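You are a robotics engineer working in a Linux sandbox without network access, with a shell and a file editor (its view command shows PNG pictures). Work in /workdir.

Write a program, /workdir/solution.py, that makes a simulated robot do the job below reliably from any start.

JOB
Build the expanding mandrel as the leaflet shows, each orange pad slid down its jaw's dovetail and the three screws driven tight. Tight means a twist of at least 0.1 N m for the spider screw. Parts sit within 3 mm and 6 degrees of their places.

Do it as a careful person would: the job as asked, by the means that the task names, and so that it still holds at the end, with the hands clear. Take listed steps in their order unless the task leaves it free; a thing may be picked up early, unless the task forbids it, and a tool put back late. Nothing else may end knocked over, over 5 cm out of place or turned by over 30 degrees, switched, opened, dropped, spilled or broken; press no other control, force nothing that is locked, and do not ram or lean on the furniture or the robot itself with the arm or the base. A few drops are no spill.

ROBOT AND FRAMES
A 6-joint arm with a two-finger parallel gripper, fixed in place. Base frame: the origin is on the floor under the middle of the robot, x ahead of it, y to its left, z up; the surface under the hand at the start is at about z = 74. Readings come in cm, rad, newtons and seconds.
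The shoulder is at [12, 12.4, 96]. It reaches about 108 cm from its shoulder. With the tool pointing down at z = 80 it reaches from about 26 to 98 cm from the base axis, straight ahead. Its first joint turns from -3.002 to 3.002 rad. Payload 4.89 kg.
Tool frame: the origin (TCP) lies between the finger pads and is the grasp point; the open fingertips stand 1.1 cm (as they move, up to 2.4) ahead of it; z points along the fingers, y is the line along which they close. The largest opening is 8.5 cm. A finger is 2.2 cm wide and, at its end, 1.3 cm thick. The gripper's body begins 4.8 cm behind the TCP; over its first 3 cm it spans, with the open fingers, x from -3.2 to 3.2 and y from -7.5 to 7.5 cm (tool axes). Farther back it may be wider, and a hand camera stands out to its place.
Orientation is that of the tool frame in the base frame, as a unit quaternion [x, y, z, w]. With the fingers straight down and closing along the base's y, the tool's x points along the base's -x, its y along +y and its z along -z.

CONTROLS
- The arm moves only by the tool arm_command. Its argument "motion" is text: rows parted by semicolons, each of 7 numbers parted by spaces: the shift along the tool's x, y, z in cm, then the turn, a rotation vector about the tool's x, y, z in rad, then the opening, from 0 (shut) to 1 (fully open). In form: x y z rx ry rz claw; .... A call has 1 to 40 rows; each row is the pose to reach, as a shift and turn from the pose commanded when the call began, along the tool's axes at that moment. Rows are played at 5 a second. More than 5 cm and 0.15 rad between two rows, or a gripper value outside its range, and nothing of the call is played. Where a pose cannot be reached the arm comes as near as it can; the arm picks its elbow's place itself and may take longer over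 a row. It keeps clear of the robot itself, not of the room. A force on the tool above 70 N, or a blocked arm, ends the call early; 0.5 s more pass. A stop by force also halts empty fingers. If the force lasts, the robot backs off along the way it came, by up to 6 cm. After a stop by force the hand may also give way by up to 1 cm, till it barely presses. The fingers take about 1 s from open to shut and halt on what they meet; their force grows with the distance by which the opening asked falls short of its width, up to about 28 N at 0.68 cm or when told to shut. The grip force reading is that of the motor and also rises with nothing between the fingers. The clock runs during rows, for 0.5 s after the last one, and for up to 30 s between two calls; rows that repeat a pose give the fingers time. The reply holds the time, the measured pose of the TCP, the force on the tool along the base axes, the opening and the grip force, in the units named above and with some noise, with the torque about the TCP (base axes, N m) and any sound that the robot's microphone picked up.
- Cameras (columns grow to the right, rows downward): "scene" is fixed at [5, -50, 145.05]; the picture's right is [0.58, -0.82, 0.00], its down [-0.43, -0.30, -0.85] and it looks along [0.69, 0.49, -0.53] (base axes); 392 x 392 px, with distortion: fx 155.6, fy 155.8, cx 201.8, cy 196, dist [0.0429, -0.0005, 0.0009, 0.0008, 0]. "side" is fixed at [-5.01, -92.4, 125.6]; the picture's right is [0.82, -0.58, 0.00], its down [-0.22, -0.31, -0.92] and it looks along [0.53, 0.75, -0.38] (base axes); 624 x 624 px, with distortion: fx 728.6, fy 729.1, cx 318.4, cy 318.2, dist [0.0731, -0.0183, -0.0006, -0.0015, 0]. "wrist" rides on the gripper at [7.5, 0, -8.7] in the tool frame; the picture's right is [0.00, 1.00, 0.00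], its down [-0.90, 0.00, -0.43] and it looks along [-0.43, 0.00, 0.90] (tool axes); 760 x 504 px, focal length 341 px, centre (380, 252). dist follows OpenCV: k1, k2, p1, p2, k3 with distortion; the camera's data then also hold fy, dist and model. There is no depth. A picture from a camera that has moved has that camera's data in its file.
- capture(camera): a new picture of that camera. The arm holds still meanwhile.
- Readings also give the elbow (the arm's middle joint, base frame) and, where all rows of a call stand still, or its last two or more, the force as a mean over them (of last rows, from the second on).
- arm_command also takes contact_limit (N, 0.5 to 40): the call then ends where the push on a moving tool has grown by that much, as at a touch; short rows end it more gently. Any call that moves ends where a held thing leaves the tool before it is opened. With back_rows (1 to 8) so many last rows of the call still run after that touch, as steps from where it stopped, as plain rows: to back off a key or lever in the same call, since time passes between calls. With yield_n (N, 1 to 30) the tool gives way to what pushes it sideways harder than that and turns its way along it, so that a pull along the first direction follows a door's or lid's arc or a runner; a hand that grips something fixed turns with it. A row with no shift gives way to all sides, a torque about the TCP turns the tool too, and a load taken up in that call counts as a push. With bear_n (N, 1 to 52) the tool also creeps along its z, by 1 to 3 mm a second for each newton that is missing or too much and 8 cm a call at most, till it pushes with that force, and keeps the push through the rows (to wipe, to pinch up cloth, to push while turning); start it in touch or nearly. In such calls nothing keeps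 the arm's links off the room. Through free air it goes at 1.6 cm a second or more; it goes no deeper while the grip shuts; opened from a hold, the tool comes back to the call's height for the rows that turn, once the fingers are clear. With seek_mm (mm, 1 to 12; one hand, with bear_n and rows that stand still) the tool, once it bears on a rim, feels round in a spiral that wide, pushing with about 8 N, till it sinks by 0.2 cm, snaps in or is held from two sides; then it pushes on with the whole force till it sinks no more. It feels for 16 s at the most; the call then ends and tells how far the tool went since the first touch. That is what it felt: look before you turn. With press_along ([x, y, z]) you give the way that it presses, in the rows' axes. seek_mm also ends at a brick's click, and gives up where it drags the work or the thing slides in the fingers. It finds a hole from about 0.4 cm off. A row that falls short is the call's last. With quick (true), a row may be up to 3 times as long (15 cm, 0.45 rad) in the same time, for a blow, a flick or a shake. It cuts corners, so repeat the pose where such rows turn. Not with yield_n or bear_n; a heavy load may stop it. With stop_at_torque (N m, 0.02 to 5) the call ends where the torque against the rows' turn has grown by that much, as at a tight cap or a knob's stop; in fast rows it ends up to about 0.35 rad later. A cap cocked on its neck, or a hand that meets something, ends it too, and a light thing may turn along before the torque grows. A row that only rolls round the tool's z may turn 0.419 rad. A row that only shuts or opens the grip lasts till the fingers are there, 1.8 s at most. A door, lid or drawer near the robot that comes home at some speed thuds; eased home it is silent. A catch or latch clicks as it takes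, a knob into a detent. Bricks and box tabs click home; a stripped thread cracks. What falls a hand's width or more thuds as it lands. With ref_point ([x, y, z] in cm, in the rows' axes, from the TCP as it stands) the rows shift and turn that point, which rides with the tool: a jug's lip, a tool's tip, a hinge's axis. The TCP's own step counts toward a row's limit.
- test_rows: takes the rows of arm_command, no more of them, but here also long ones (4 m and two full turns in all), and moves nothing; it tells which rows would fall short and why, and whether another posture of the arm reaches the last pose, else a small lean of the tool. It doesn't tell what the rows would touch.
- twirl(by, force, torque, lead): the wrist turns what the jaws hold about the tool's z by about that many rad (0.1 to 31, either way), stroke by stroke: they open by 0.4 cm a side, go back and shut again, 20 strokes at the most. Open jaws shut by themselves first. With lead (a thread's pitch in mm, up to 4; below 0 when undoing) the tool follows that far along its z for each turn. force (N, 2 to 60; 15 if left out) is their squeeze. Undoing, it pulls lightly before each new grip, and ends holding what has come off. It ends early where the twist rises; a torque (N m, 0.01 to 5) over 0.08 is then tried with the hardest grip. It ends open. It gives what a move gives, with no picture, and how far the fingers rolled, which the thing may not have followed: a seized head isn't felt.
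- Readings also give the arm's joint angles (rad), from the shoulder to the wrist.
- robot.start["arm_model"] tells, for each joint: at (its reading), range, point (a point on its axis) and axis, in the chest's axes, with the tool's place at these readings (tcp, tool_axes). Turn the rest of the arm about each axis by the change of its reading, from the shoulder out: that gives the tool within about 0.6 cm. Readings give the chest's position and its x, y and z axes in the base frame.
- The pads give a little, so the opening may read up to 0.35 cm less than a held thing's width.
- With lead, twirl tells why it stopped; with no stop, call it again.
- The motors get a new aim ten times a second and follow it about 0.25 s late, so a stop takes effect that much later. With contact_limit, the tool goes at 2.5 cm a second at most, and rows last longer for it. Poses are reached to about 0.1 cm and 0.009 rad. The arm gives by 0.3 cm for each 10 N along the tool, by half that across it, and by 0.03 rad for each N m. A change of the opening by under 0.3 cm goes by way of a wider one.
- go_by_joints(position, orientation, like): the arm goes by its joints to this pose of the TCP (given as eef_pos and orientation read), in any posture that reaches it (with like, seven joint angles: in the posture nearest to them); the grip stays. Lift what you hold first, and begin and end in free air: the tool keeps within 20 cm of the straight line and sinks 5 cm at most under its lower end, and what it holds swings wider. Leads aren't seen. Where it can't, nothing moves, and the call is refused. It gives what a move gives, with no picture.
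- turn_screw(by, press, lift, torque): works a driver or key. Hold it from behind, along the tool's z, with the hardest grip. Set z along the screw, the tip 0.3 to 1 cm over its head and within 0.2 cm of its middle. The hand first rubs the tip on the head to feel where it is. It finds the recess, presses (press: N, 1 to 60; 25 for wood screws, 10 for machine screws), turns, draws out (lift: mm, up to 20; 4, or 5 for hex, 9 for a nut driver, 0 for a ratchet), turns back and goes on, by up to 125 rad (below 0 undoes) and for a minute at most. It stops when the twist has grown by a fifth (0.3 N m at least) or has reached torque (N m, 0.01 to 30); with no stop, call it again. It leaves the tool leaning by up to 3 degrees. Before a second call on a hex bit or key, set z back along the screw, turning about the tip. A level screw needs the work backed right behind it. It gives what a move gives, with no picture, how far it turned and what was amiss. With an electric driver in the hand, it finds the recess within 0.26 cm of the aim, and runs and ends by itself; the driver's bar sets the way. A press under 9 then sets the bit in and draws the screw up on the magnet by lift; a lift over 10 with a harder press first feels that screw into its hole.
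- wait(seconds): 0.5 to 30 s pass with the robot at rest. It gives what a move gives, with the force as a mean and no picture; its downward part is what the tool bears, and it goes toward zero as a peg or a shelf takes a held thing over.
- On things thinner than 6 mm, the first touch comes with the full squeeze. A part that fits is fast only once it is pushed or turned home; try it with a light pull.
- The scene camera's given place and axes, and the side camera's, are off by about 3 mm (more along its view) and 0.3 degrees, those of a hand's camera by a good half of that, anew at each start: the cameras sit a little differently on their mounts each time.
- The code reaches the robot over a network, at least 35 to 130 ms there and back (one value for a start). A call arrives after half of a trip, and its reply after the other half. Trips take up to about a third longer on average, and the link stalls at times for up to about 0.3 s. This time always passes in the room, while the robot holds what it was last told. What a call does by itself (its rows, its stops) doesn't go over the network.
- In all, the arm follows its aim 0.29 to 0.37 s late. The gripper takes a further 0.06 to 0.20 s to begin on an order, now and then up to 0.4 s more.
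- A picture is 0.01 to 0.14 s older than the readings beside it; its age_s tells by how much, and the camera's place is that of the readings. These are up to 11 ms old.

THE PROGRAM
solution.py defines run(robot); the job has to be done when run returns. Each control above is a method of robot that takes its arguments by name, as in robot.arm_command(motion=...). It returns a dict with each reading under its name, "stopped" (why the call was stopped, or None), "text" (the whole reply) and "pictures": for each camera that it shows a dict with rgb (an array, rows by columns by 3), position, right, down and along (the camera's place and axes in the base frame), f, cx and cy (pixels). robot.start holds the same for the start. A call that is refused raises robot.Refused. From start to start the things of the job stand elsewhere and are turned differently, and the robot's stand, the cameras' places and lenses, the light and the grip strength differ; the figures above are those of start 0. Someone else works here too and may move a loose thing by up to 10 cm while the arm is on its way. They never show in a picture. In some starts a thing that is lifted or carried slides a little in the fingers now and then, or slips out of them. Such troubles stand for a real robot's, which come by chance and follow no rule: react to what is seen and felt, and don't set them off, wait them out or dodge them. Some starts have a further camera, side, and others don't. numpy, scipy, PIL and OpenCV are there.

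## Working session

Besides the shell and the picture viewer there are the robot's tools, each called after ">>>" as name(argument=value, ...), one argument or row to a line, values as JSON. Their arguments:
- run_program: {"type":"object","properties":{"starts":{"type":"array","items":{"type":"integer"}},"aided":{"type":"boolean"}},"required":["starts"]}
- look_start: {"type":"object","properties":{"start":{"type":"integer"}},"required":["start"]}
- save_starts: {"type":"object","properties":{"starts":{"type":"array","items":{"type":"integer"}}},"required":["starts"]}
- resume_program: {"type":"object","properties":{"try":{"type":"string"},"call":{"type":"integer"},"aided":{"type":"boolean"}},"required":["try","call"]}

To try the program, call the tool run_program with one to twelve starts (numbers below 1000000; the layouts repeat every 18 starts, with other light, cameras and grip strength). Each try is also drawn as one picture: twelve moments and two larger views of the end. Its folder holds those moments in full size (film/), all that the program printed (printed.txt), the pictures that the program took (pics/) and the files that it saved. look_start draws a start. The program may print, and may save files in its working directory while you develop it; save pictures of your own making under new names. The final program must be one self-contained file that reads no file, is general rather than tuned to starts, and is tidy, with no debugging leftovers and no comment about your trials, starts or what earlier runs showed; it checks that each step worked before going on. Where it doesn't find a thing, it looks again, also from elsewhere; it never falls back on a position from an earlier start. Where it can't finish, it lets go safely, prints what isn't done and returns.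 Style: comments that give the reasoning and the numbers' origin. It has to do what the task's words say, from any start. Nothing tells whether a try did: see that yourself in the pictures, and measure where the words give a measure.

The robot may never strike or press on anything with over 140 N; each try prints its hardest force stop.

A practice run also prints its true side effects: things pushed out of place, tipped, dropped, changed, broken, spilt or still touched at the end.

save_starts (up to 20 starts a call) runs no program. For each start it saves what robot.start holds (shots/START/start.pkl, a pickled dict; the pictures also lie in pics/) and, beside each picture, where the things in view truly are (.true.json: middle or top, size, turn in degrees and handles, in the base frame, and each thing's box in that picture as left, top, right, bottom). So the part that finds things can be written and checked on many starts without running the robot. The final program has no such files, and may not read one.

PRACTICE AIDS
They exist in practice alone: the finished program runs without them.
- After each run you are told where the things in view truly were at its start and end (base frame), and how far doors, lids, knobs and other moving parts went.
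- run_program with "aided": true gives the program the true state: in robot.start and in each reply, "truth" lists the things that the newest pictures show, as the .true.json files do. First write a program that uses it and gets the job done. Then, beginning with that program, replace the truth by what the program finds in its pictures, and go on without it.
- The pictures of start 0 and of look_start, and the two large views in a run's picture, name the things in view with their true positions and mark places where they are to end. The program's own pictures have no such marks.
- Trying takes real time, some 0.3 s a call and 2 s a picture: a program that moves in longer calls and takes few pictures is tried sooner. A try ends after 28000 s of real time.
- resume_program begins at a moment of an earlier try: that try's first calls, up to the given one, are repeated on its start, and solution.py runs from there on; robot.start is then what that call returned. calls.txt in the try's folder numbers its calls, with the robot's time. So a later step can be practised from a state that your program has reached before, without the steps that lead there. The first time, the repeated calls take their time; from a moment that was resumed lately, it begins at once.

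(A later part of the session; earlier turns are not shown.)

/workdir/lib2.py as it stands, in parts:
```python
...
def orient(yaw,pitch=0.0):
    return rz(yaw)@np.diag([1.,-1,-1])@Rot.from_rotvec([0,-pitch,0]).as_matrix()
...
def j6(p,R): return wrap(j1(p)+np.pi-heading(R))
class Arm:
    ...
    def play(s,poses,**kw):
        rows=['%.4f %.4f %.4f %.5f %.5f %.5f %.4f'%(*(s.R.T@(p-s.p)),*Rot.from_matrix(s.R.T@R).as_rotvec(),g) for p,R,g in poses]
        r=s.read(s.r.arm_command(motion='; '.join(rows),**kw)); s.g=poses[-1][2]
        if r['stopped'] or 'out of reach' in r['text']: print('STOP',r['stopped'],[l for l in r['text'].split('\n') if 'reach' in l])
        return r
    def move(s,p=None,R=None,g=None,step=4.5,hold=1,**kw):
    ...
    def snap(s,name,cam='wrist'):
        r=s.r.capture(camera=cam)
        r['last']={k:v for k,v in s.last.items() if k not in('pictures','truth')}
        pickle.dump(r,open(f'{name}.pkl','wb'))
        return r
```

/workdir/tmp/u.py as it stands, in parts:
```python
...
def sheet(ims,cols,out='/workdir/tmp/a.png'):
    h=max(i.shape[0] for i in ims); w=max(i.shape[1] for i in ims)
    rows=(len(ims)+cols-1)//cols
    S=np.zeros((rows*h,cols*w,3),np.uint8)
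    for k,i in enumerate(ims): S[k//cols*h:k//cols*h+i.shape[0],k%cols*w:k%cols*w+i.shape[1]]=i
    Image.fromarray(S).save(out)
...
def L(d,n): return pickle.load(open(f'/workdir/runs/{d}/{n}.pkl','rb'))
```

View /workdir/tmp/a.png

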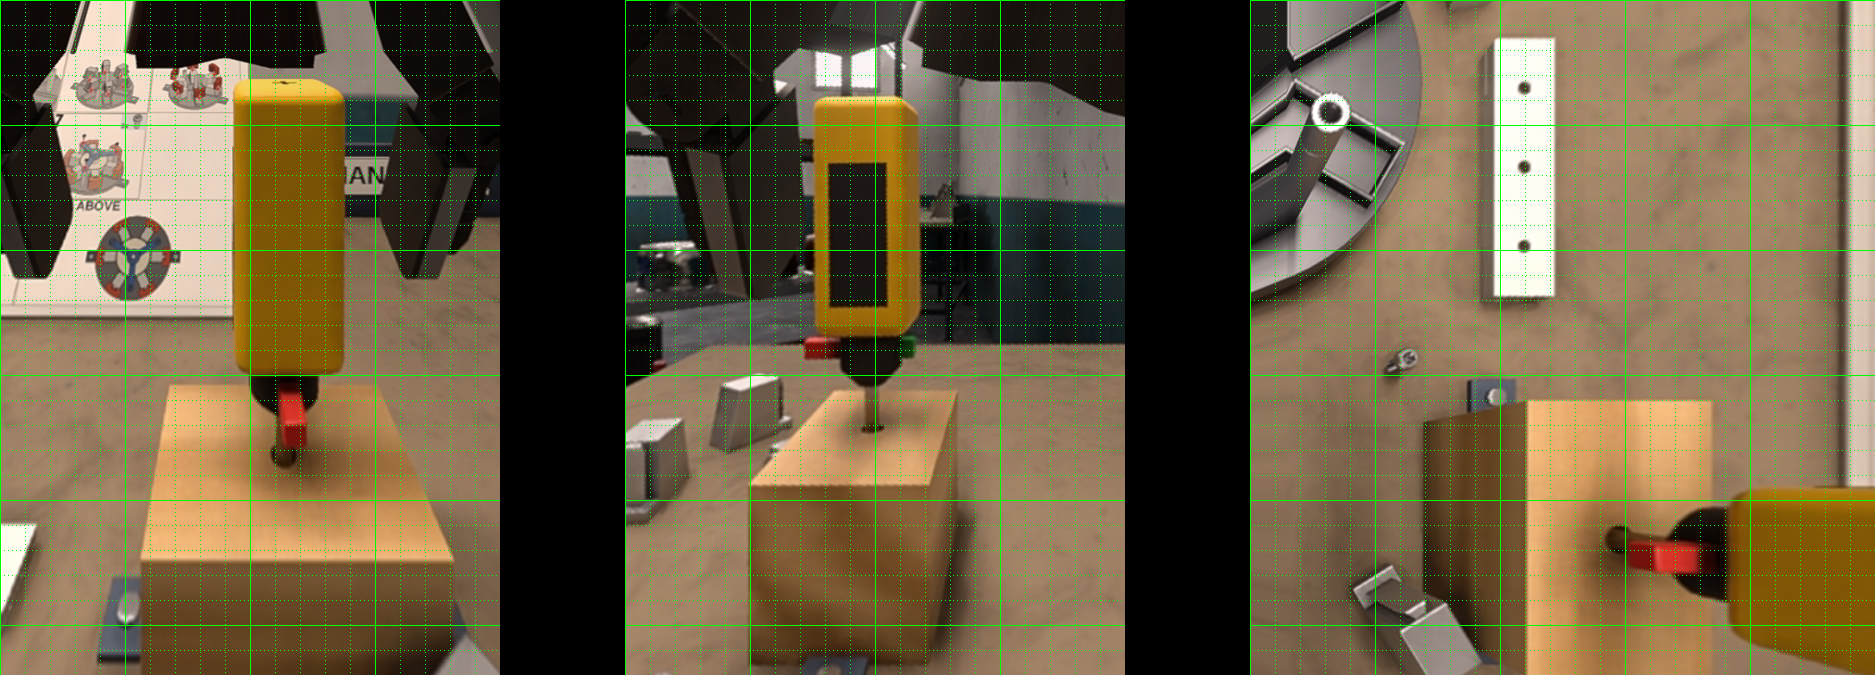

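```bash
cd /workdir && ls && cat lib2.py && cat tmp/u.py && cat tmp/truth.py
```

```text
body.py
lib2.py
lib_motion.py
pics
runs
shots
solution.py
start0
tmp
import numpy as np, cv2, pickle
from scipy.spatial.transform import Rotation as Rot
def rz(a): return Rot.from_rotvec([0,0,a]).as_matrix()
def wrap(a): return (a+np.pi)%(2*np.pi)-np.pi
def orient(yaw,pitch=0.0):
    return rz(yaw)@np.diag([1.,-1,-1])@Rot.from_rotvec([0,-pitch,0]).as_matrix()
def heading(R): return np.arctan2(R[0,1],-R[1,1])
def j1(p): return np.arctan2(p[1],p[0]-6)-np.arcsin(min(1,13.33/np.hypot(p[0]-6,p[1])))
def j6(p,R): return wrap(j1(p)+np.pi-heading(R))
class Arm:
    def __init__(s,robot):
        s.r=robot; s.read(robot.start); s.g=1.0
    def read(s,r):
        s.last=r; s.p=np.array(r['eef_pos'],float); s.R=Rot.from_quat(r['orientation']).as_matrix(); s.q=r['joint angles']; return r
    def play(s,poses,**kw):
        rows=['%.4f %.4f %.4f %.5f %.5f %.5f %.4f'%(*(s.R.T@(p-s.p)),*Rot.from_matrix(s.R.T@R).as_rotvec(),g) for p,R,g in poses]
        r=s.read(s.r.arm_command(motion='; '.join(rows),**kw)); s.g=poses[-1][2]
        if r['stopped'] or 'out of reach' in r['text']: print('STOP',r['stopped'],[l for l in r['text'].split('\n') if 'reach' in l])
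        return r
    def move(s,p=None,R=None,g=None,step=4.5,hold=1,**kw):
        p=s.p if p is None else np.array(p,float); R=s.R if R is None else R; g=s.g if g is None else g
        for _ in range(4):
            a0,a1=heading(s.R),heading(R); turn=wrap(a1-a0)
            want=(j1(p)-s.q[0])-(j6(p,R)-s.q[6]); turn+=2*np.pi*np.round((want-turn)/(2*np.pi))
            T0=rz(-a0)@s.R; rv=Rot.from_matrix(T0.T@rz(-a1)@R).as_rotvec()
            n=int(max(1,np.ceil(np.linalg.norm(p-s.p)/step),np.ceil((abs(turn)+np.linalg.norm(rv))/0.14)))
            poses=[(s.p+(p-s.p)*k/n,rz(a0+turn*k/n)@T0@Rot.from_rotvec(rv*k/n).as_matrix(),g) for k in range(1,n+1)]
            if n>21: s.play(poses[:20]+poses[19:20],**kw); continue
            return s.play(poses+poses[-1:]*hold,**kw)
    def snap(s,name,cam='wrist'):
        r=s.r.capture(camera=cam)
        r['last']={k:v for k,v in s.last.items() if k not in('pictures','truth')}
        pickle.dump(r,open(f'{name}.pkl','wb'))
        return r
import pickle,numpy as np,cv2
from PIL import Image
def load(run,n):
    import glob
    d=glob.glob(f'/workdir/runs/{run}_*')[0]
    return pickle.load(open(f'{d}/{n}.pkl','rb'))
def pic(run,n): return load(run,n)['pictures']['wrist']
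def proj(p,X):
    d=np.asarray(X,float)-p['position']; z=d@p['along']
    return np.stack([p['cx']+p['f']*(d@p['right'])/z,p['cy']+p['f']*(d@p['down'])/z],-1)
def crop(p,X,half,size):
    u,v=proj(p,X); s=size/(2*half)
    M=np.array([[s,0,-(u-half)*s],[0,s,-(v-half)*s]])
    return cv2.warpAffine(p['rgb'],M,(size,size),flags=cv2.INTER_CUBIC)
def sheet(ims,cols,out='/workdir/tmp/a.png'):
    h=max(i.shape[0] for i in ims); w=max(i.shape[1] for i in ims)
    rows=(len(ims)+cols-1)//cols
    S=np.zeros((rows*h,cols*w,3),np.uint8)
    for k,i in enumerate(ims): S[k//cols*h:k//cols*h+i.shape[0],k%cols*w:k%cols*w+i.shape[1]]=i
    Image.fromarray(S).save(out)
def rect(p,c,half,size,z,yaw=0):
    s=2*half/size
    g=(np.arange(size)+.5)*s-half
    ax=np.array([np.cos(yaw),np.sin(yaw),0]); ay=np.array([-np.sin(yaw),np.cos(yaw),0])
    X=np.array([c[0],c[1],z])+g[None,:,None]*ax-g[:,None,None]*ay
    uv=(proj(p,X)-0.5).astype(np.float32)
    return cv2.remap(p['rgb'],uv[...,0],uv[...,1],cv2.INTER_CUBIC)
def grid(im,half,step=1):
    im=im.copy(); n=im.shape[0]
    for v in np.arange(-np.floor(half/step)*step,half,step):
        k=int(round((v+half)/(2*half)*n-0.5))
        if 0<=k<n:
            im[k,::4]=(0,255,0); im[::4,k]=(0,255,0)
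    return im
def L(d,n): return pickle.load(open(f'/workdir/runs/{d}/{n}.pkl','rb'))
import json,glob,numpy as np
def truth(i):
    out={}
    for f in glob.glob(f'/workdir/shots/{i}/pics/*.true.json'):
        for t in json.load(open(f))['things']:
            out[(t['name'],tuple(t.get('centre',t.get('top',[0]))))]=t
    return list(out.values())
if __name__=='__main__':
    names={}
    for i in range(18):
        T=truth(i)
        import collections
        print(i,dict(collections.Counter(t['name'].split()[-1] for t in T)))
        for t in T:
            names.setdefault(t['name'],[]).append((i,t))
    for n,v in names.items():
        print(n,len(v),set(tuple(t['size']) for i,t in v if 'size' in t),set(t.get('tilt') for i,t in v),set(tuple(t.get('foot_top_z',[])) for i,t in v), set(k for i,t in v for k in t))
```

```bash
cd /workdir && cat tmp/meas.py && cat tmp/m2.py && cat tmp/m3.py && cat body.py
```

```text
from u import *
from scipy.spatial.transform import Rotation as Rot
from scipy.ndimage import map_coordinates
class V:
    def __init__(s,p,chan=None):
        s.p=p; s.R0=np.column_stack([p['right'],p['down'],p['along']]); u,_,vt=np.linalg.svd(s.R0); s.R0=u@vt
        s.c0=np.array(p['position'],float); s.f=p['f']; s.cc=np.array([p['cx'],p['cy']])
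        s.im=cv2.GaussianBlur(p['rgb'].astype(np.float32),(0,0),0.5); s.set(np.zeros(7))
    def set(s,h):
        s.R=s.R0@Rot.from_rotvec(h[3:6]).as_matrix(); s.c=s.c0+s.R0@h[:3]; s.f=s.p['f']*(1+(h[6] if len(h)>6 else 0))
    def proj(s,X):
        d=(X-s.c)@s.R; return s.cc+s.f*d[...,:2]/d[...,2:]
    def samp(s,uv):
        uv=(uv-0.5).astype(np.float32); sh=uv.shape[:-1]; uv=uv.reshape(sh[0],-1,2)
        return cv2.remap(s.im,uv[...,0],uv[...,1],cv2.INTER_CUBIC,borderMode=cv2.BORDER_REPLICATE).reshape(*sh,-1)
def seg(a,b,n,m=0.12):
    a=np.array(a,float);b=np.array(b,float); t=np.linspace(m,1-m,n)[:,None]
    return np.hstack([a+(b-a)*t,np.tile((b-a)/np.linalg.norm(b-a),(n,1))])
def circ(c,r,n,a0=0,a1=2*np.pi):
    a=a0+(a1-a0)*(np.arange(n)+.5)/n; z=0*a
    return np.column_stack([c[0]+r*np.cos(a),c[1]+r*np.sin(a),z+c[2],-np.sin(a),np.cos(a),z])
def place(E,x,y,z,yaw):
    R=Rot.from_rotvec([0,0,yaw]).as_matrix()
    return np.hstack([E[:,:3]@R.T+[x,y,z],E[:,3:6]@R.T,E[:,6:]])
def match(v,E,reach):
    uv=v.proj(E[:,:3]); t=v.proj(E[:,:3]+0.01*E[:,3:6])-uv; t/=np.linalg.norm(t,axis=1)[:,None]+1e-12
    n=np.column_stack([-t[:,1],t[:,0]]); o=np.arange(-reach-.5,reach+.51,0.25)
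    pr=v.samp(uv[:,None,None]+n[:,None,None]*o[None,:,None,None]+t[:,None,None]*np.array([-1.,0,1])[None,None,:,None]).mean(2)
    g=np.linalg.norm(pr[:,4:]-pr[:,:-4],axis=-1); o=o[2:-2]
    k=np.argmax(g*np.exp(-0.5*(o/(reach*0.8))**2),1); 
    i=np.arange(len(k))
    for _ in range(6):
        k=np.clip(k,1,len(o)-2); k=k+np.argmax(np.stack([g[i,k-1],g[i,k],g[i,k+1]]),0)-1
    ok=(k>0)&(k<len(o)-1); k=np.clip(k,1,len(o)-2)
    a,b,c=g[i,k-1],g[i,k],g[i,k+1]
    d=o[k]+0.25*np.clip(0.5*(a-c)/(a-2*b+c-1e-9),-1,1)
    ok&=(b>6)&(uv[:,0]>5)&(uv[:,0]<755)&(uv[:,1]>5)&(uv[:,1]<499)
    return uv+n*d[:,None],n,ok*np.minimum(1,b/25)
def fit(jobs,P,free,reaches,verbose=True):
    """jobs: (view, fn(P,cam)->(E,vis))"""
    def he(P): return np.array([P[k] for k in ['hx','hy','hz','ha','hb','hc','hf']])
    pw=np.array([{'hx':50,'hy':50,'hz':50,'ha':1e5,'hb':1e5,'hc':1e5}.get(k,0) for k in free])
    for reach in reaches:
        M=[]
        for v,fn in jobs:
            v.set(he(P)); E,vis=fn(P,v.c); q,n,w=match(v,E,reach); M.append((q,n,w*vis))
        def res(P):
            out=[]
            for (v,fn),(q,n,w) in zip(jobs,M):
                v.set(he(P)); out.append(((v.proj(fn(P,v.c)[0][:,:3])-q)*n).sum(1))
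            return np.concatenate(out)
        w0=np.concatenate([m[2] for m in M]); r=res(P)
        J=np.column_stack([(res({**P,k:P[k]+1e-4})-r)/1e-4 for k in free]); dx=np.zeros(len(free))
        for _ in range(8):
            w=w0/(1+((r+J@dx)/max(0.3,reach/5))**2); H=J.T@(J*w[:,None])+np.diag(1e-2+pw); dx=-np.linalg.solve(H,J.T@(w*r)+pw*np.array([P[k] for k in free]))
        for k,d in zip(free,dx): P[k]+=d
    r=res(P); sd=np.sqrt(np.diag(np.linalg.inv(H)))*0.4
    if verbose: print('med',np.median(abs(r[w0>0])),(w0>0).sum(),' '.join(f'{k}={P[k]:.4f}({s:.3f})' for k,s in zip(free,sd)))
    return P
def draw(v,E,vis,X,half,size):
    u,w=v.proj(np.array(X,float)); s=size/(2*half)
    M=np.array([[s,0,-(u-0.5-half)*s],[0,s,-(w-0.5-half)*s]])
    im=cv2.warpAffine(v.p['rgb'],M,(size,size),flags=cv2.INTER_CUBIC)
    for q in (v.proj(E[vis>0,:3])-[u-half,w-half])*s: cv2.circle(im,(int(q[0]*16),int(q[1]*16)),18,(0,255,0),-1,cv2.LINE_AA,4)
    return im
H0=dict(hx=0,hy=0,hz=0,ha=0,hb=0,hc=0,hf=0)
from meas import *
def ray_cyl(X,cam,c,r,z0,z1):
    d=cam-X; p=X[:,:2]-c[:2]; a=(d[:,:2]**2).sum(1); b=(p*d[:,:2]).sum(1); cc=(p**2).sum(1)-r*r
    D=b*b-a*cc; s=np.sqrt(np.maximum(D,0)); t0=(-b-s)/a; t1=(-b+s)/a
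    t0=np.maximum(t0,np.maximum(0.002,(z0-X[:,2])/d[:,2])); t1=np.minimum(t1,(z1-X[:,2])/d[:,2])
    return (D>0)&(t1>t0)
def base(P,cam):
    E=[];vis=[]
    zp,zr,zt=P['zp'],P['zr'],P['zt']
    def add(e,v=True): E.append(e); vis.append(np.broadcast_to(v,len(e)))
    W=lambda e,a=0: place(e,P['x'],P['y'],0,P['yaw']+a)
    add(W(circ([0,0,zp],P['R'],150)))
    posts=[]
    for k in range(6):
        a=np.pi/2+k*np.pi/3
        r0,r1,w=P['r0'],P['r1'],P['w']
        C=[(r0,-w),(r1,-w),(r1,w),(r0,w)]
        for i in range(4):
            A,B=C[i],C[(i+1)%4]; n=10 if i%2==0 else 6
            top=W(seg([*A,zr],[*B,zr],n),a); bot=W(seg([*A,zp],[*B,zp],n),a)
            nin=np.array([-top[0,4],top[0,3],0]); d=cam-top[n//2,:3]; f=nin@d/d[2]
            add(top,f>0.4); add(bot,f>0.4)
        r0,r1,w=r0-P['t'],r1+P['t'],w+P['t']
        C=[(r0,-w),(r1,-w),(r1,w),(r0,w)]
        for i in range(4):
            A,B=C[i],C[(i+1)%4]; n=10 if i%2==0 else 6
            top=W(seg([*A,zr],[*B,zr],n),a); bot=W(seg([*A,zp],[*B,zp],n),a)
            nin=np.array([-top[0,4],top[0,3],0]); d=cam-top[n//2,:3]; f=nin@d/d[2]
            add(top,f<-0.4); add(bot,(f<-0.4)&(i!=1))
    n0=sum(len(e) for e in E)
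    for k in range(3):
        a=np.pi+k*2*np.pi/3
        add(W(circ([P['rp'],0,zt],P['ro'],24),a)); add(W(circ([P['rp'],0,zt],P['ri'],16),a)); posts.append(W(np.array([[P['rp'],0,0,1,0,0]]),a)[0,:3])
    add(W(circ([0,0,P['zs']],P['rs'],20)))
    E=np.vstack(E); vis=np.concatenate(vis).copy()
    for c in posts: vis[:n0]&=~ray_cyl(E[:n0,:3],cam,c,0.85,zp-1,zt)
    vis[:n0]&=~ray_cyl(E[:n0,:3],cam,np.array([P['x'],P['y']]),0.85,zp-1,84.2)
    return E,vis
if __name__=='__main__':
    P=dict(H0,x=48.78,y=-15.45,yaw=0,zp=75.6,zr=76.0,zt=82,R=10.5,r0=3.95,r1=9.85,w=1.42,t=.25,rp=7.28,ro=.7,ri=.35,zs=84.2,rs=.55)
    vs=[V(pic('004',n)) for n in ['base0','base1','base2','base3','base4','base5','baseo0','baseo1','baseo2']]
    jobs=[(v,base) for v in vs]
    fit(jobs,P,['x','y','yaw','hx','hy','hz','ha','hb','hc'],[4,3,2])
    fit(jobs,P,[k for k in P if k!='hf'],[2,2,1.5,1.5,1.5])
    pickle.dump(P,open('Pbase.pkl','wb'))
    fit(jobs,dict(P),[k for k in P],[1.5,1.5])
    fit(jobs,P,[k for k in P if k!='hf'],[1.5])
    sheet([draw(vs[i],*base(P,vs[i].c),[48.8,-15.4,77],160,900) for i in (0,7)],2)
from m2 import *
def prism(poly,z0,z1,cam_local,n_per_cm=5,sharp=None):
    """poly ccw; returns edges + front-face visibility"""
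    E=[];vis=[]; N=len(poly); poly=np.array(poly,float)
    front=[]
    for i in range(N):
        a,b=poly[i],poly[(i+1)%N]; t=(b-a)/np.linalg.norm(b-a); n=np.array([t[1],-t[0]])
        d=cam_local-np.array([*a,z1]); front.append(n@d[:2]/np.linalg.norm(d))
    return front
def pad(P,cam):
    x0,w,g0,g1,gd,Ra,h=P['px0'],P['pw'],P['pg0'],P['pg1'],P['pgd'],P['pR'],P['ph']
    xb=-x0
    ys=np.linspace(-w,w,9); arc=[(xb-Ra+np.sqrt(Ra*Ra-y*y),y) for y in ys]
    poly=arc+[(x0,w),(x0,g0),(x0+gd,g1),(x0+gd,-g1),(x0,-g0),(x0,-w)]
    cl=Rot.from_rotvec([0,0,-P['pyaw']]).apply(cam-[P['px'],P['py'],P['pz']])
    fr=prism(poly,0,h,cl); E=[];vis=[]
    ns=[2]*8+[8,7,4,8,4,7,8]
    for i in range(15):
        a,b=poly[i],poly[(i+1)%15]
        e=seg([*a,h],[*b,h],ns[i],.25 if ns[i]<5 else .12); E.append(e); vis.append(np.full(len(e),fr[i]<-0.01 or fr[i]>0.1))
        e=seg([*a,0],[*b,0],ns[i],.25 if ns[i]<5 else .12); E.append(e); vis.append(np.full(len(e),fr[i]>0.1 and i not in(10,11,12)))
        if i in (0,8,9,14):
            e=seg([*a,0],[*a,h],8); E.append(e); vis.append(np.full(len(e),min(fr[i],fr[i-1])<-0.02 and max(fr[i],fr[i-1])>0.15))
    return place(np.vstack(E),P['px'],P['py'],P['pz'],P['pyaw']),np.concatenate(vis)
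def jaw(P,cam):
    w,h,xi,xt,xo,xl,hl=[P[k] for k in ['jw','jh','jxi','jxt','jxo','jxl','jhl']]
    cl=Rot.from_rotvec([0,0,-P['jyaw']]).apply(cam-[P['jx'],P['jy'],P['jz']])
    E=[];vis=[]
    def add(a,b,n,v=True,m=.15): e=seg(a,b,n,m); E.append(e); vis.append(np.full(n,v))
    add([xt,-w,h],[xt,w,h],10); add([xo,-w,h],[xo,w,h],10)
    for s in(-1,1):
        add([xt,s*w,h],[xo,s*w,h],12); side=s*cl[1]>w+2
        add([xi,s*w,0],[xl,s*w,0],12,side); add([xi,s*w,0],[xt,s*w,h],8,side or cl[0]<-4); add([xo,s*w,hl],[xo,s*w,h],8,side)
        add([xo,s*w,hl],[xl,s*w,hl],4,side or (cl[0]>3 and s*cl[1]>-1),.3)
    add([xi,-w,0],[xi,w,0],8,cl[0]<-3); add([xl,-w,hl],[xl,w,hl],8,cl[0]>5)
    return place(np.vstack(E),P['jx'],P['jy'],P['jz'],P['jyaw']),np.concatenate(vis)
def spider(P,cam):
    E=[circ([0,0,P['sh']],P['sR'],30),circ([0,0,P['sh']],P['sr'],16)]
    for k in range(3):
        e=[circ([P['sl'],0,P['se']],P['seR'],14,-2,2),circ([P['sl'],0,P['se']],P['ser'],12),seg([2.2,P['sw'],P['sa']],[6,P['sw'],P['sa']],10),seg([2.2,-P['sw'],P['sa']],[6,-P['sw'],P['sa']],10)]
        E.append(place(np.vstack(e),0,0,0,k*2*np.pi/3))
    E=place(np.vstack(E),P['sx'],P['sy'],74,P['syaw']); return E,np.ones(len(E),bool)
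def cone(P,cam):
    E=np.vstack([circ([0,0,P['ch1']],P['cR'],60),circ([0,0,P['ch']],P['cb'],30),circ([0,0,P['ch']],P['cr'],20)])
    E=place(E,P['cx'],P['cy'],74,0); return E,np.ones(len(E),bool)
if __name__=='__main__':
    P=pickle.load(open('Pbase2.pkl','rb'))
    P.update(px=39.7,py=26.3,pz=74,pyaw=np.radians(118),px0=-1,pw=2.1,pg0=.52,pg1=.9,pgd=.72,pR=10,ph=3.4)
    P.update(jx=50.9,jy=-51.8,jz=74,jyaw=np.radians(-58),jw=1.2,jh=4.2,jxi=-2.6,jxt=-1.6,jxo=1.5,jxl=2.6,jhl=.6)
    P.update(sx=53.9,sy=24.3,syaw=np.radians(46),sh=75.8-74,sR=1.7,sr=.75,sl=7,se=.6,seR=.9,ser=.35,sw=.7,sa=.6,cx=68.8,cy=1.8,ch1=2.4,ch=4,cR=4.5,cb=1.6,cr=.75)
    HE=['hx','hy','hz','ha','hb','hc']
    pv=[V(pic('004',n)) for n in ['pad0','pad1','pad2','pad3','pad4','pad5','pado0','pado1']]
    pj=[(v,pad) for v in pv]
    fit(pj,P,['px','py','pyaw','pz'],[8,6,4,3])
    fit(pj,P,['px','py','pyaw','pz','px0','pw','pg0','pg1','pgd','pR','ph']+HE,[3,3,2,2,1.5,1.5])
    jv=[V(pic('004',n)) for n in ['jaw0','jaw1','jaw2','jaw3','jaw4','jaw5','jawo0','jawo1']]
    jj=[(v,jaw) for v in jv]
    fit(jj,P,['jx','jy','jyaw'],[6,4,3])
    fit(jj,P,['jx','jy','jyaw','jz','jw','jh','jxt','jxo','jxl','jhl'],[4,3,2,2,1.5])
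    pickle.dump(P,open('P3.pkl','wb'))
    sheet([draw(v,*jaw(P,v.c),[P['jx'],P['jy'],76],85,400) for v in jv],4)
    sv=[V(pic('004',n)) for n in ['spider0','spider1','spider2']]
    for v in sv: v.set(np.array([P[k] for k in HE]))
    sheet([grid(rect(sv[1].p,[53.9,24.3],10,600,74.6),10)]+[grid(rect(pic('004','jaw5'),[P['jx'],P['jy']],3,600,z,P['jyaw']),3,.5) for z in (78.0,77.5)],3,'b.png')
def run(robot):
    a=Arm(robot); T=robot.start['truth']; T=T['things'] if isinstance(T,dict) else T
    pickle.dump(robot.start,open('start.pkl','wb'))
    mid=np.mean([t['centre'][:2] for t in T],0); h=np.arctan2(mid[1],mid[0])
    a.move([*a.p[:2],116])
    pol=lambda r,h,z:np.array([r*np.cos(h),r*np.sin(h),z])
    a.move(pol(60,h,118),orient(h+np.pi,-0.15)); a.snap('high')
    pads=np.mean([t['centre'][:2] for t in T if 'pad' in t['name']],0); jaws=np.mean([t['centre'][:2] for t in T if 'jaw' in t['name']],0)
    u=(pads-jaws)/np.linalg.norm(pads-jaws); w=np.array([u[1],-u[0]]); y=np.arctan2(-w[1],-w[0])
    for k,(s,t) in enumerate([(-28,2),(-8,0),(10,0),(28,2),(14,16),(-14,14)]):
        c=mid+u*s+w*t; c*=min(1,84/np.linalg.norm(c))
        a.move([*c,103],orient(y,-0.12)); a.snap(f's{k}')
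```

View /workdir/start0/pics/000_side.png

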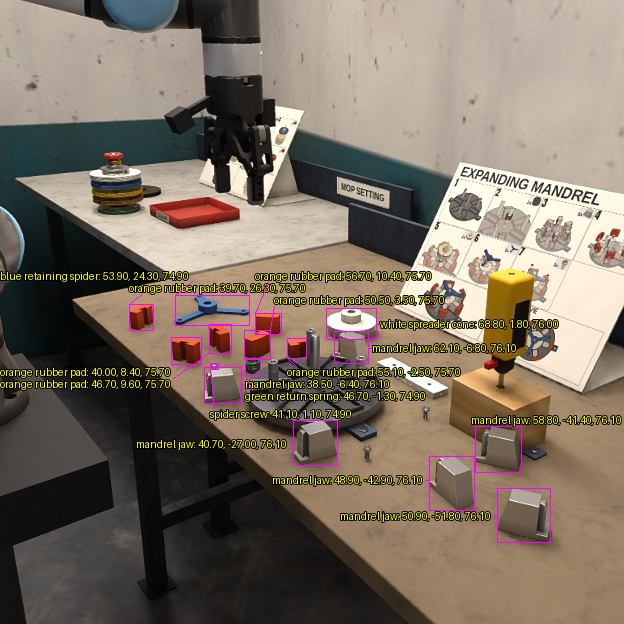

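```bash
cd /workdir/tmp && python -c "
from u import *
ims=[L('005_start%d'%n,'high')['pictures']['wrist']['rgb'] for n in (1,2,7,9,14,15)]
sheet(ims,2)
"; ls ../runs; cat ../runs/005_start7/printed.txt | head; python -c "
from u import *
s=L('005_start7','start'); print(s.keys()); print(s['truth'] if 'truth' in s else None); print(s['text'])"
```

```text
002_start0
003_start0
004_start0
005_start1
005_start10
005_start12
005_start13
005_start14
005_start15
005_start17
005_start2
005_start4
005_start6
005_start7
005_start9
dict_keys(['stopped', 'text', 't', 'eef_pos', 'orientation', 'contact_force', 'ft_torque', 'finger_gap', 'gripper_force', 'joint angles', 'elbow', 'chest position', 'chest axes', 'truth', 'pictures', 'arm_model'])
[{'name': 'mandrel jaw', 'centre': [99.2, 3.1, 76.1], 'size': [5.2, 2.4, 4.2], 'yaw': -99.0, 'tilt': 0, 'foot_top_z': [74.0, 78.2]}, {'name': 'orange rubber pad', 'centre': [67.4, 5.7, 75.7], 'size': [2.0, 4.2, 3.4], 'yaw': -25.0, 'tilt': 0, 'foot_top_z': [74.0, 77.4]}, {'name': 'mandrel jaw', 'centre': [100.4, -5.5, 76.1], 'size': [5.2, 2.4, 4.2], 'yaw': -26.0, 'tilt': 0, 'foot_top_z': [74.0, 78.2]}, {'name': 'orange rubber pad', 'centre': [54.0, 25.9, 75.7], 'size': [2.0, 4.2, 3.4], 'yaw': -71.0, 'tilt': 0, 'foot_top_z': [74.0, 77.4]}, {'name': 'mandrel jaw', 'centre': [82.3, -5.9, 76.1], 'size': [5.2, 2.4, 4.2], 'yaw': 72.0, 'tilt': 0, 'foot_top_z': [74.0, 78.2]}, {'name': 'orange rubber pad', 'centre': [52.5, 33.2, 75.7], 'size': [2.0, 4.2, 3.4], 'yaw': 53.0, 'tilt': 0, 'foot_top_z': [74.0, 77.4]}, {'name': 'mandrel jaw', 'centre': [95.9, 22.8, 76.1], 'size': [5.2, 2.4, 4.2], 'yaw': -75.0, 'tilt': 0, 'foot_top_z': [74.0, 78.2]}, {'name': 'orange rubber pad', 'centre': [53.7, 20.3, 75.7], 'size': [2.0, 4.2, 3.4], 'yaw': 1.0, 'tilt': 0, 'foot_top_z':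 [74.0, 77.4]}, {'name': 'mandrel jaw', 'centre': [84.9, 20.9, 76.1], 'size': [5.2, 2.4, 4.2], 'yaw': 180.0, 'tilt': 0, 'foot_top_z': [74.0, 78.2]}, {'name': 'orange rubber pad', 'centre': [34.9, 43.7, 75.7], 'size': [2.0, 4.2, 3.4], 'yaw': -27.0, 'tilt': 0, 'foot_top_z': [74.0, 77.4]}, {'name': 'mandrel jaw', 'centre': [76.7, 2.7, 76.1], 'size': [5.2, 2.4, 4.2], 'yaw': 115.0, 'tilt': 0, 'foot_top_z': [74.0, 78.2]}, {'name': 'orange rubber pad', 'centre': [55.1, 47.9, 75.7], 'size': [2.0, 4.2, 3.4], 'yaw': -9.0, 'tilt': 0, 'foot_top_z': [74.0, 77.4]}, {'name': 'green return spring', 'centre': [44.9, 34.1, 74.9], 'size': [2.5, 2.4, 1.8], 'yaw': -28.0, 'tilt': 0, 'foot_top_z': [74.0, 75.8]}, {'name': 'white spreader cone', 'centre': [72.7, 44.2, 76.0], 'size': [9.0, 8.9, 4.0], 'yaw': 1.0, 'tilt': 0, 'foot_top_z': [74.0, 78.0]}, {'name': 'blue retaining spider', 'centre': [43.9, 56.5, 74.9], 'size': [14.0, 12.4, 1.8], 'yaw': -98.0, 'tilt': 0, 'foot_top_z': [74.0, 75.8]}, {'name': 'spider screw', 'centre': [76.2, 28.2, 74.4], 'size': [1.1, 1.1, 1.8], 'yaw': -74.0, 'tilt': 78, 'foot_top_z': [73.6, 75.3]}]
t: 0.0
eef_pos: [52.82, 18.78, 108.34]
orientation: [0.0, 1.0, 0.0, 0.0]
contact_force: [-0.3, -0.2, -0.6]
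ft_torque: [-0.02, 0.01, -0.01]
finger_gap: 8.52
gripper_force: 0.0
joint angles: [0.112, -0.003, 0.0, 1.726, 1.723, 1.571, 0.112]
elbow: [5.74, 0.76, 138.26]
chest position: [0.01, 0.0, 96.0]
chest axes: [[1.0, 0.0, 0.0], [0.0, 1.0, 0.0], [0.0, 0.0, 1.0]]
```

View /workdir/tmp/a.png

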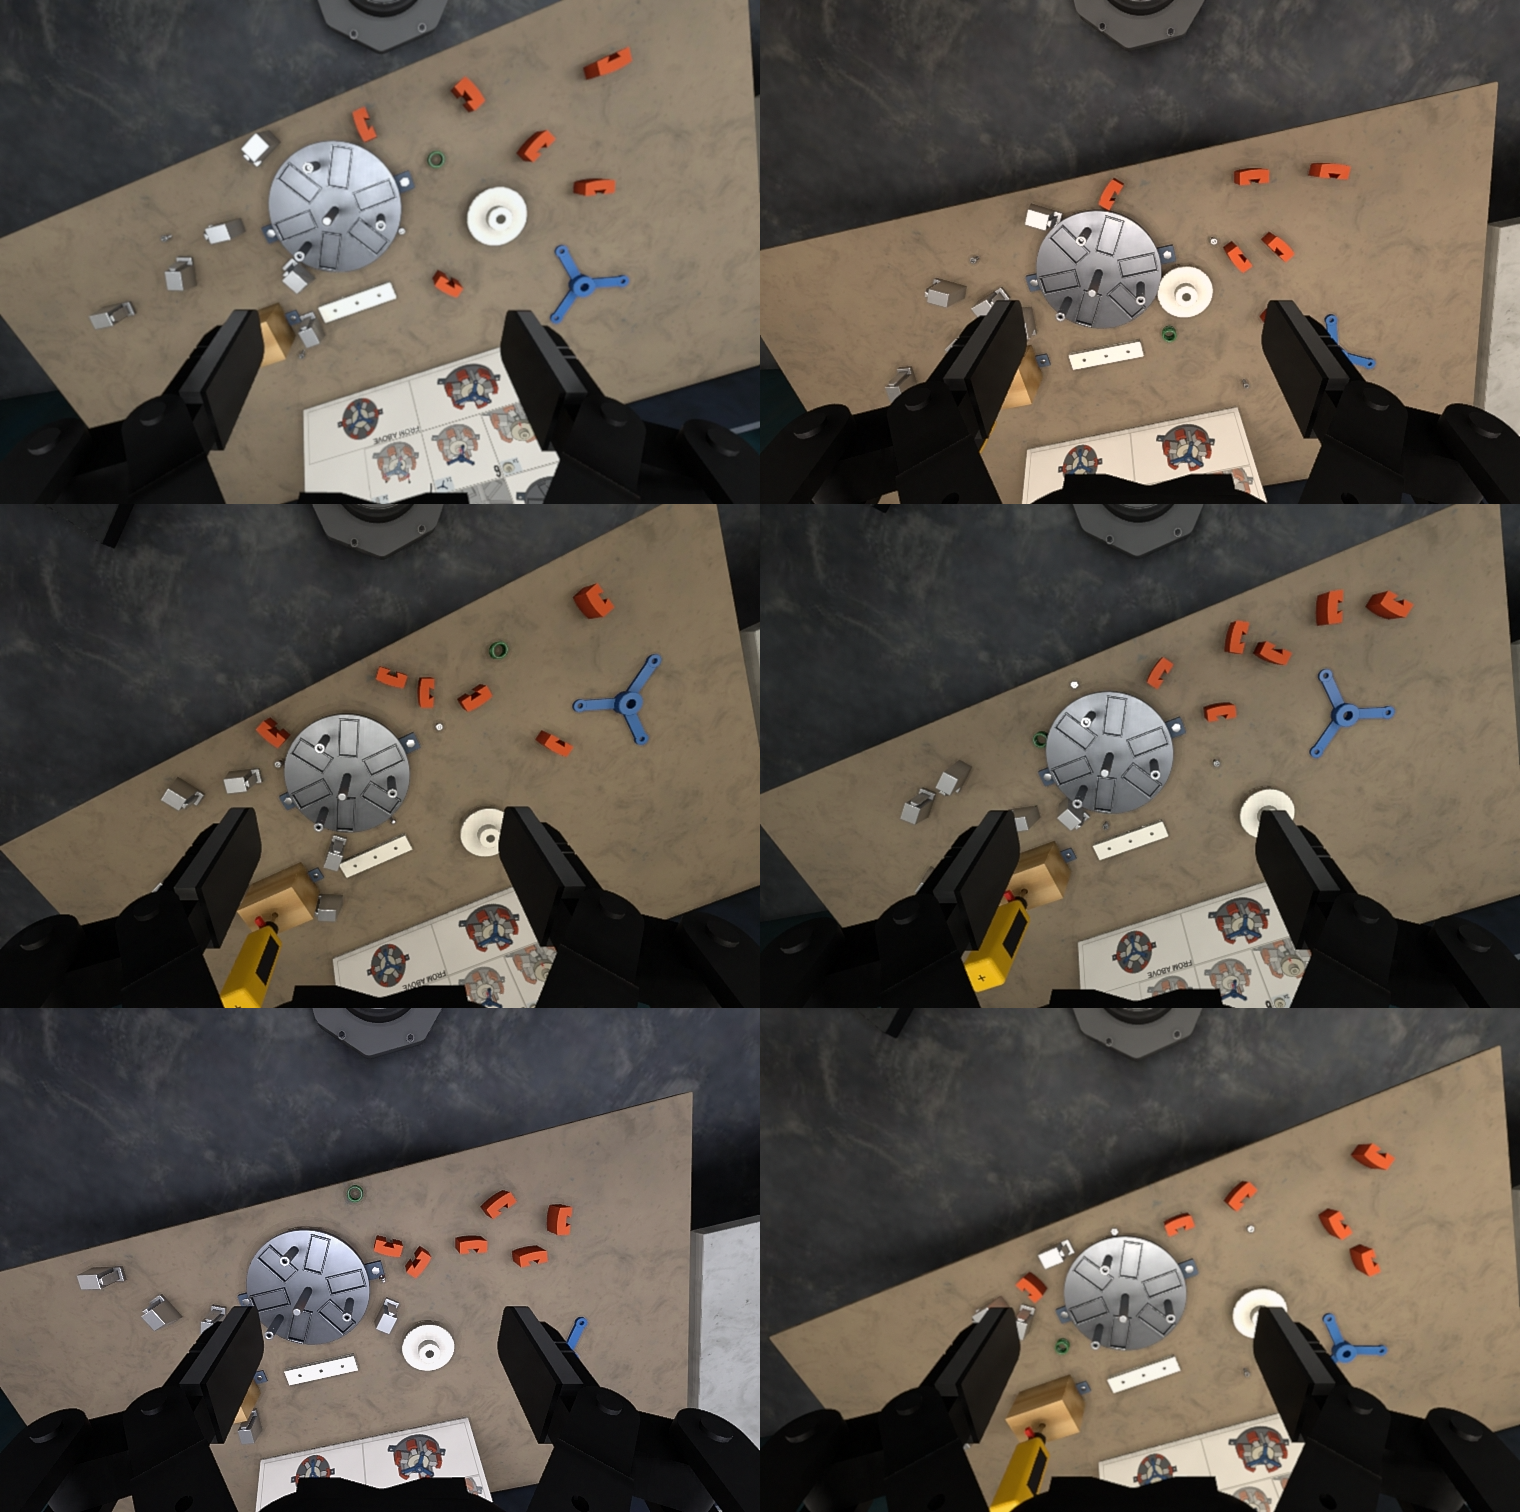

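```bash
cd /workdir && cat > body.py <<'EOF'
def tipd(g): return 2.4-(5.715-np.sqrt(5.715**2-(g/2-0.5)**2))*0.935
def show(a,tag):
    r=a.last; print(tag,np.round(a.p,2),'F',r['contact_force'],'gap',r['finger_gap'],'gf',r['gripper_force'],'t',r['t'],r['stopped'])
def settle(a,p,R):
    for _ in range(4):
        if np.linalg.norm(a.p-p)<0.035: break
        a.move(p,R,hold=2)
def grip(a,g):
    a.play([(a.p,a.R,g/8.5)]*3)
def best_yaw(a,p,yaw,n=2):
    c=[yaw+2*np.pi*k/n for k in range(n)]
    return min(c,key=lambda y:abs(j6(p,orient(y))))
def pick(a,xy,yaw,tipz,w,extra=1.2):
    R=orient(yaw); z=tipz+tipd(w)
    a.move([*a.p[:2],max(a.p[2],96)]); a.move([*xy,96],R,(w+extra)/8.5); a.move([*xy,z+4],R); settle(a,np.array([*xy,z+4]),R)
    a.move([*xy,z],R,contact_limit=8); settle(a,np.array([*xy,z]),R); show(a,'down')
    grip(a,0); show(a,'shut'); a.move([*xy,96],R); show(a,'up'); return z
def run(robot):
    a=Arm(robot); T=robot.start['truth']; B=np.array([48.79,-15.451])
    get=lambda n:[t for t in T if n in t['name']]
    a.move([*a.p[:2],104])
    s=get('spring')[0]; z=pick(a,s['centre'][:2],np.pi,74.8,2.45); a.snap('spring_in')
    R=orient(np.pi*7/6); a.move([*B,z+11.5],R); settle(a,np.array([*B,z+11.5]),R)
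    a.move([*B,z+2.6],R,contact_limit=4); show(a,'spring down'); grip(a,3.2); show(a,'open'); a.move([*B,96]); a.snap('spring_out')
    J=sorted(get('jaw'),key=lambda t:t['centre'][1]); P=sorted(get('pad'),key=lambda t:t['centre'][1])
    for k,j in enumerate([J[3],J[4],J[5],J[0],J[1],J[2]]):
        c=np.array(j['centre'][:2]); y=np.radians(j['yaw']); gy=best_yaw(a,c,y)
        z=pick(a,c,gy,76.2,2.4); a.snap(f'jaw_in{k}')
        h=np.radians(30+60*k); p=B+6.55*np.array([np.cos(h),np.sin(h)]); R=orient(h+gy-y)
        a.move([*p,96],R); a.move([*p,z+4],R); settle(a,np.array([*p,z+4]),R)
        a.move([*p,z+2.3],R,contact_limit=4,step=.4); show(a,'jaw down'); grip(a,2.9); show(a,'open'); a.move([*p,96]); a.snap(f'jaw_out{k}')
    for k,j in enumerate(P):
        c=np.array(j['centre'][:2]); y=np.radians(j['yaw']); gy=best_yaw(a,c,y)
        z=pick(a,c,gy,75.4,4.2); a.snap(f'pad_in{k}')
        h=np.radians(30+60*k); p=B+9.0*np.array([np.cos(h),np.sin(h)]); R=orient(h+gy-y)
        a.move([*p,96],R); a.move([*p,z+7.3],R); settle(a,np.array([*p,z+7.3]),R)
        a.move([*p,z+2.9],R,contact_limit=5,step=.4); show(a,'pad down'); grip(a,5); show(a,'open'); a.move([*p,96]); a.snap(f'pad_out{k}')
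    a.move([*B,100],orient(np.pi)); r=a.snap('end')
    for t in r.get('truth',[]):
        d=np.array(t['centre'][:2])-B; print(t['name'],t['centre'],round(np.hypot(*d),2),round(np.degrees(np.arctan2(d[1],d[0])),1),t['yaw'],t['tilt'])
EOF
cat lib2.py body.py > solution.py
```

```text
(no output)
```

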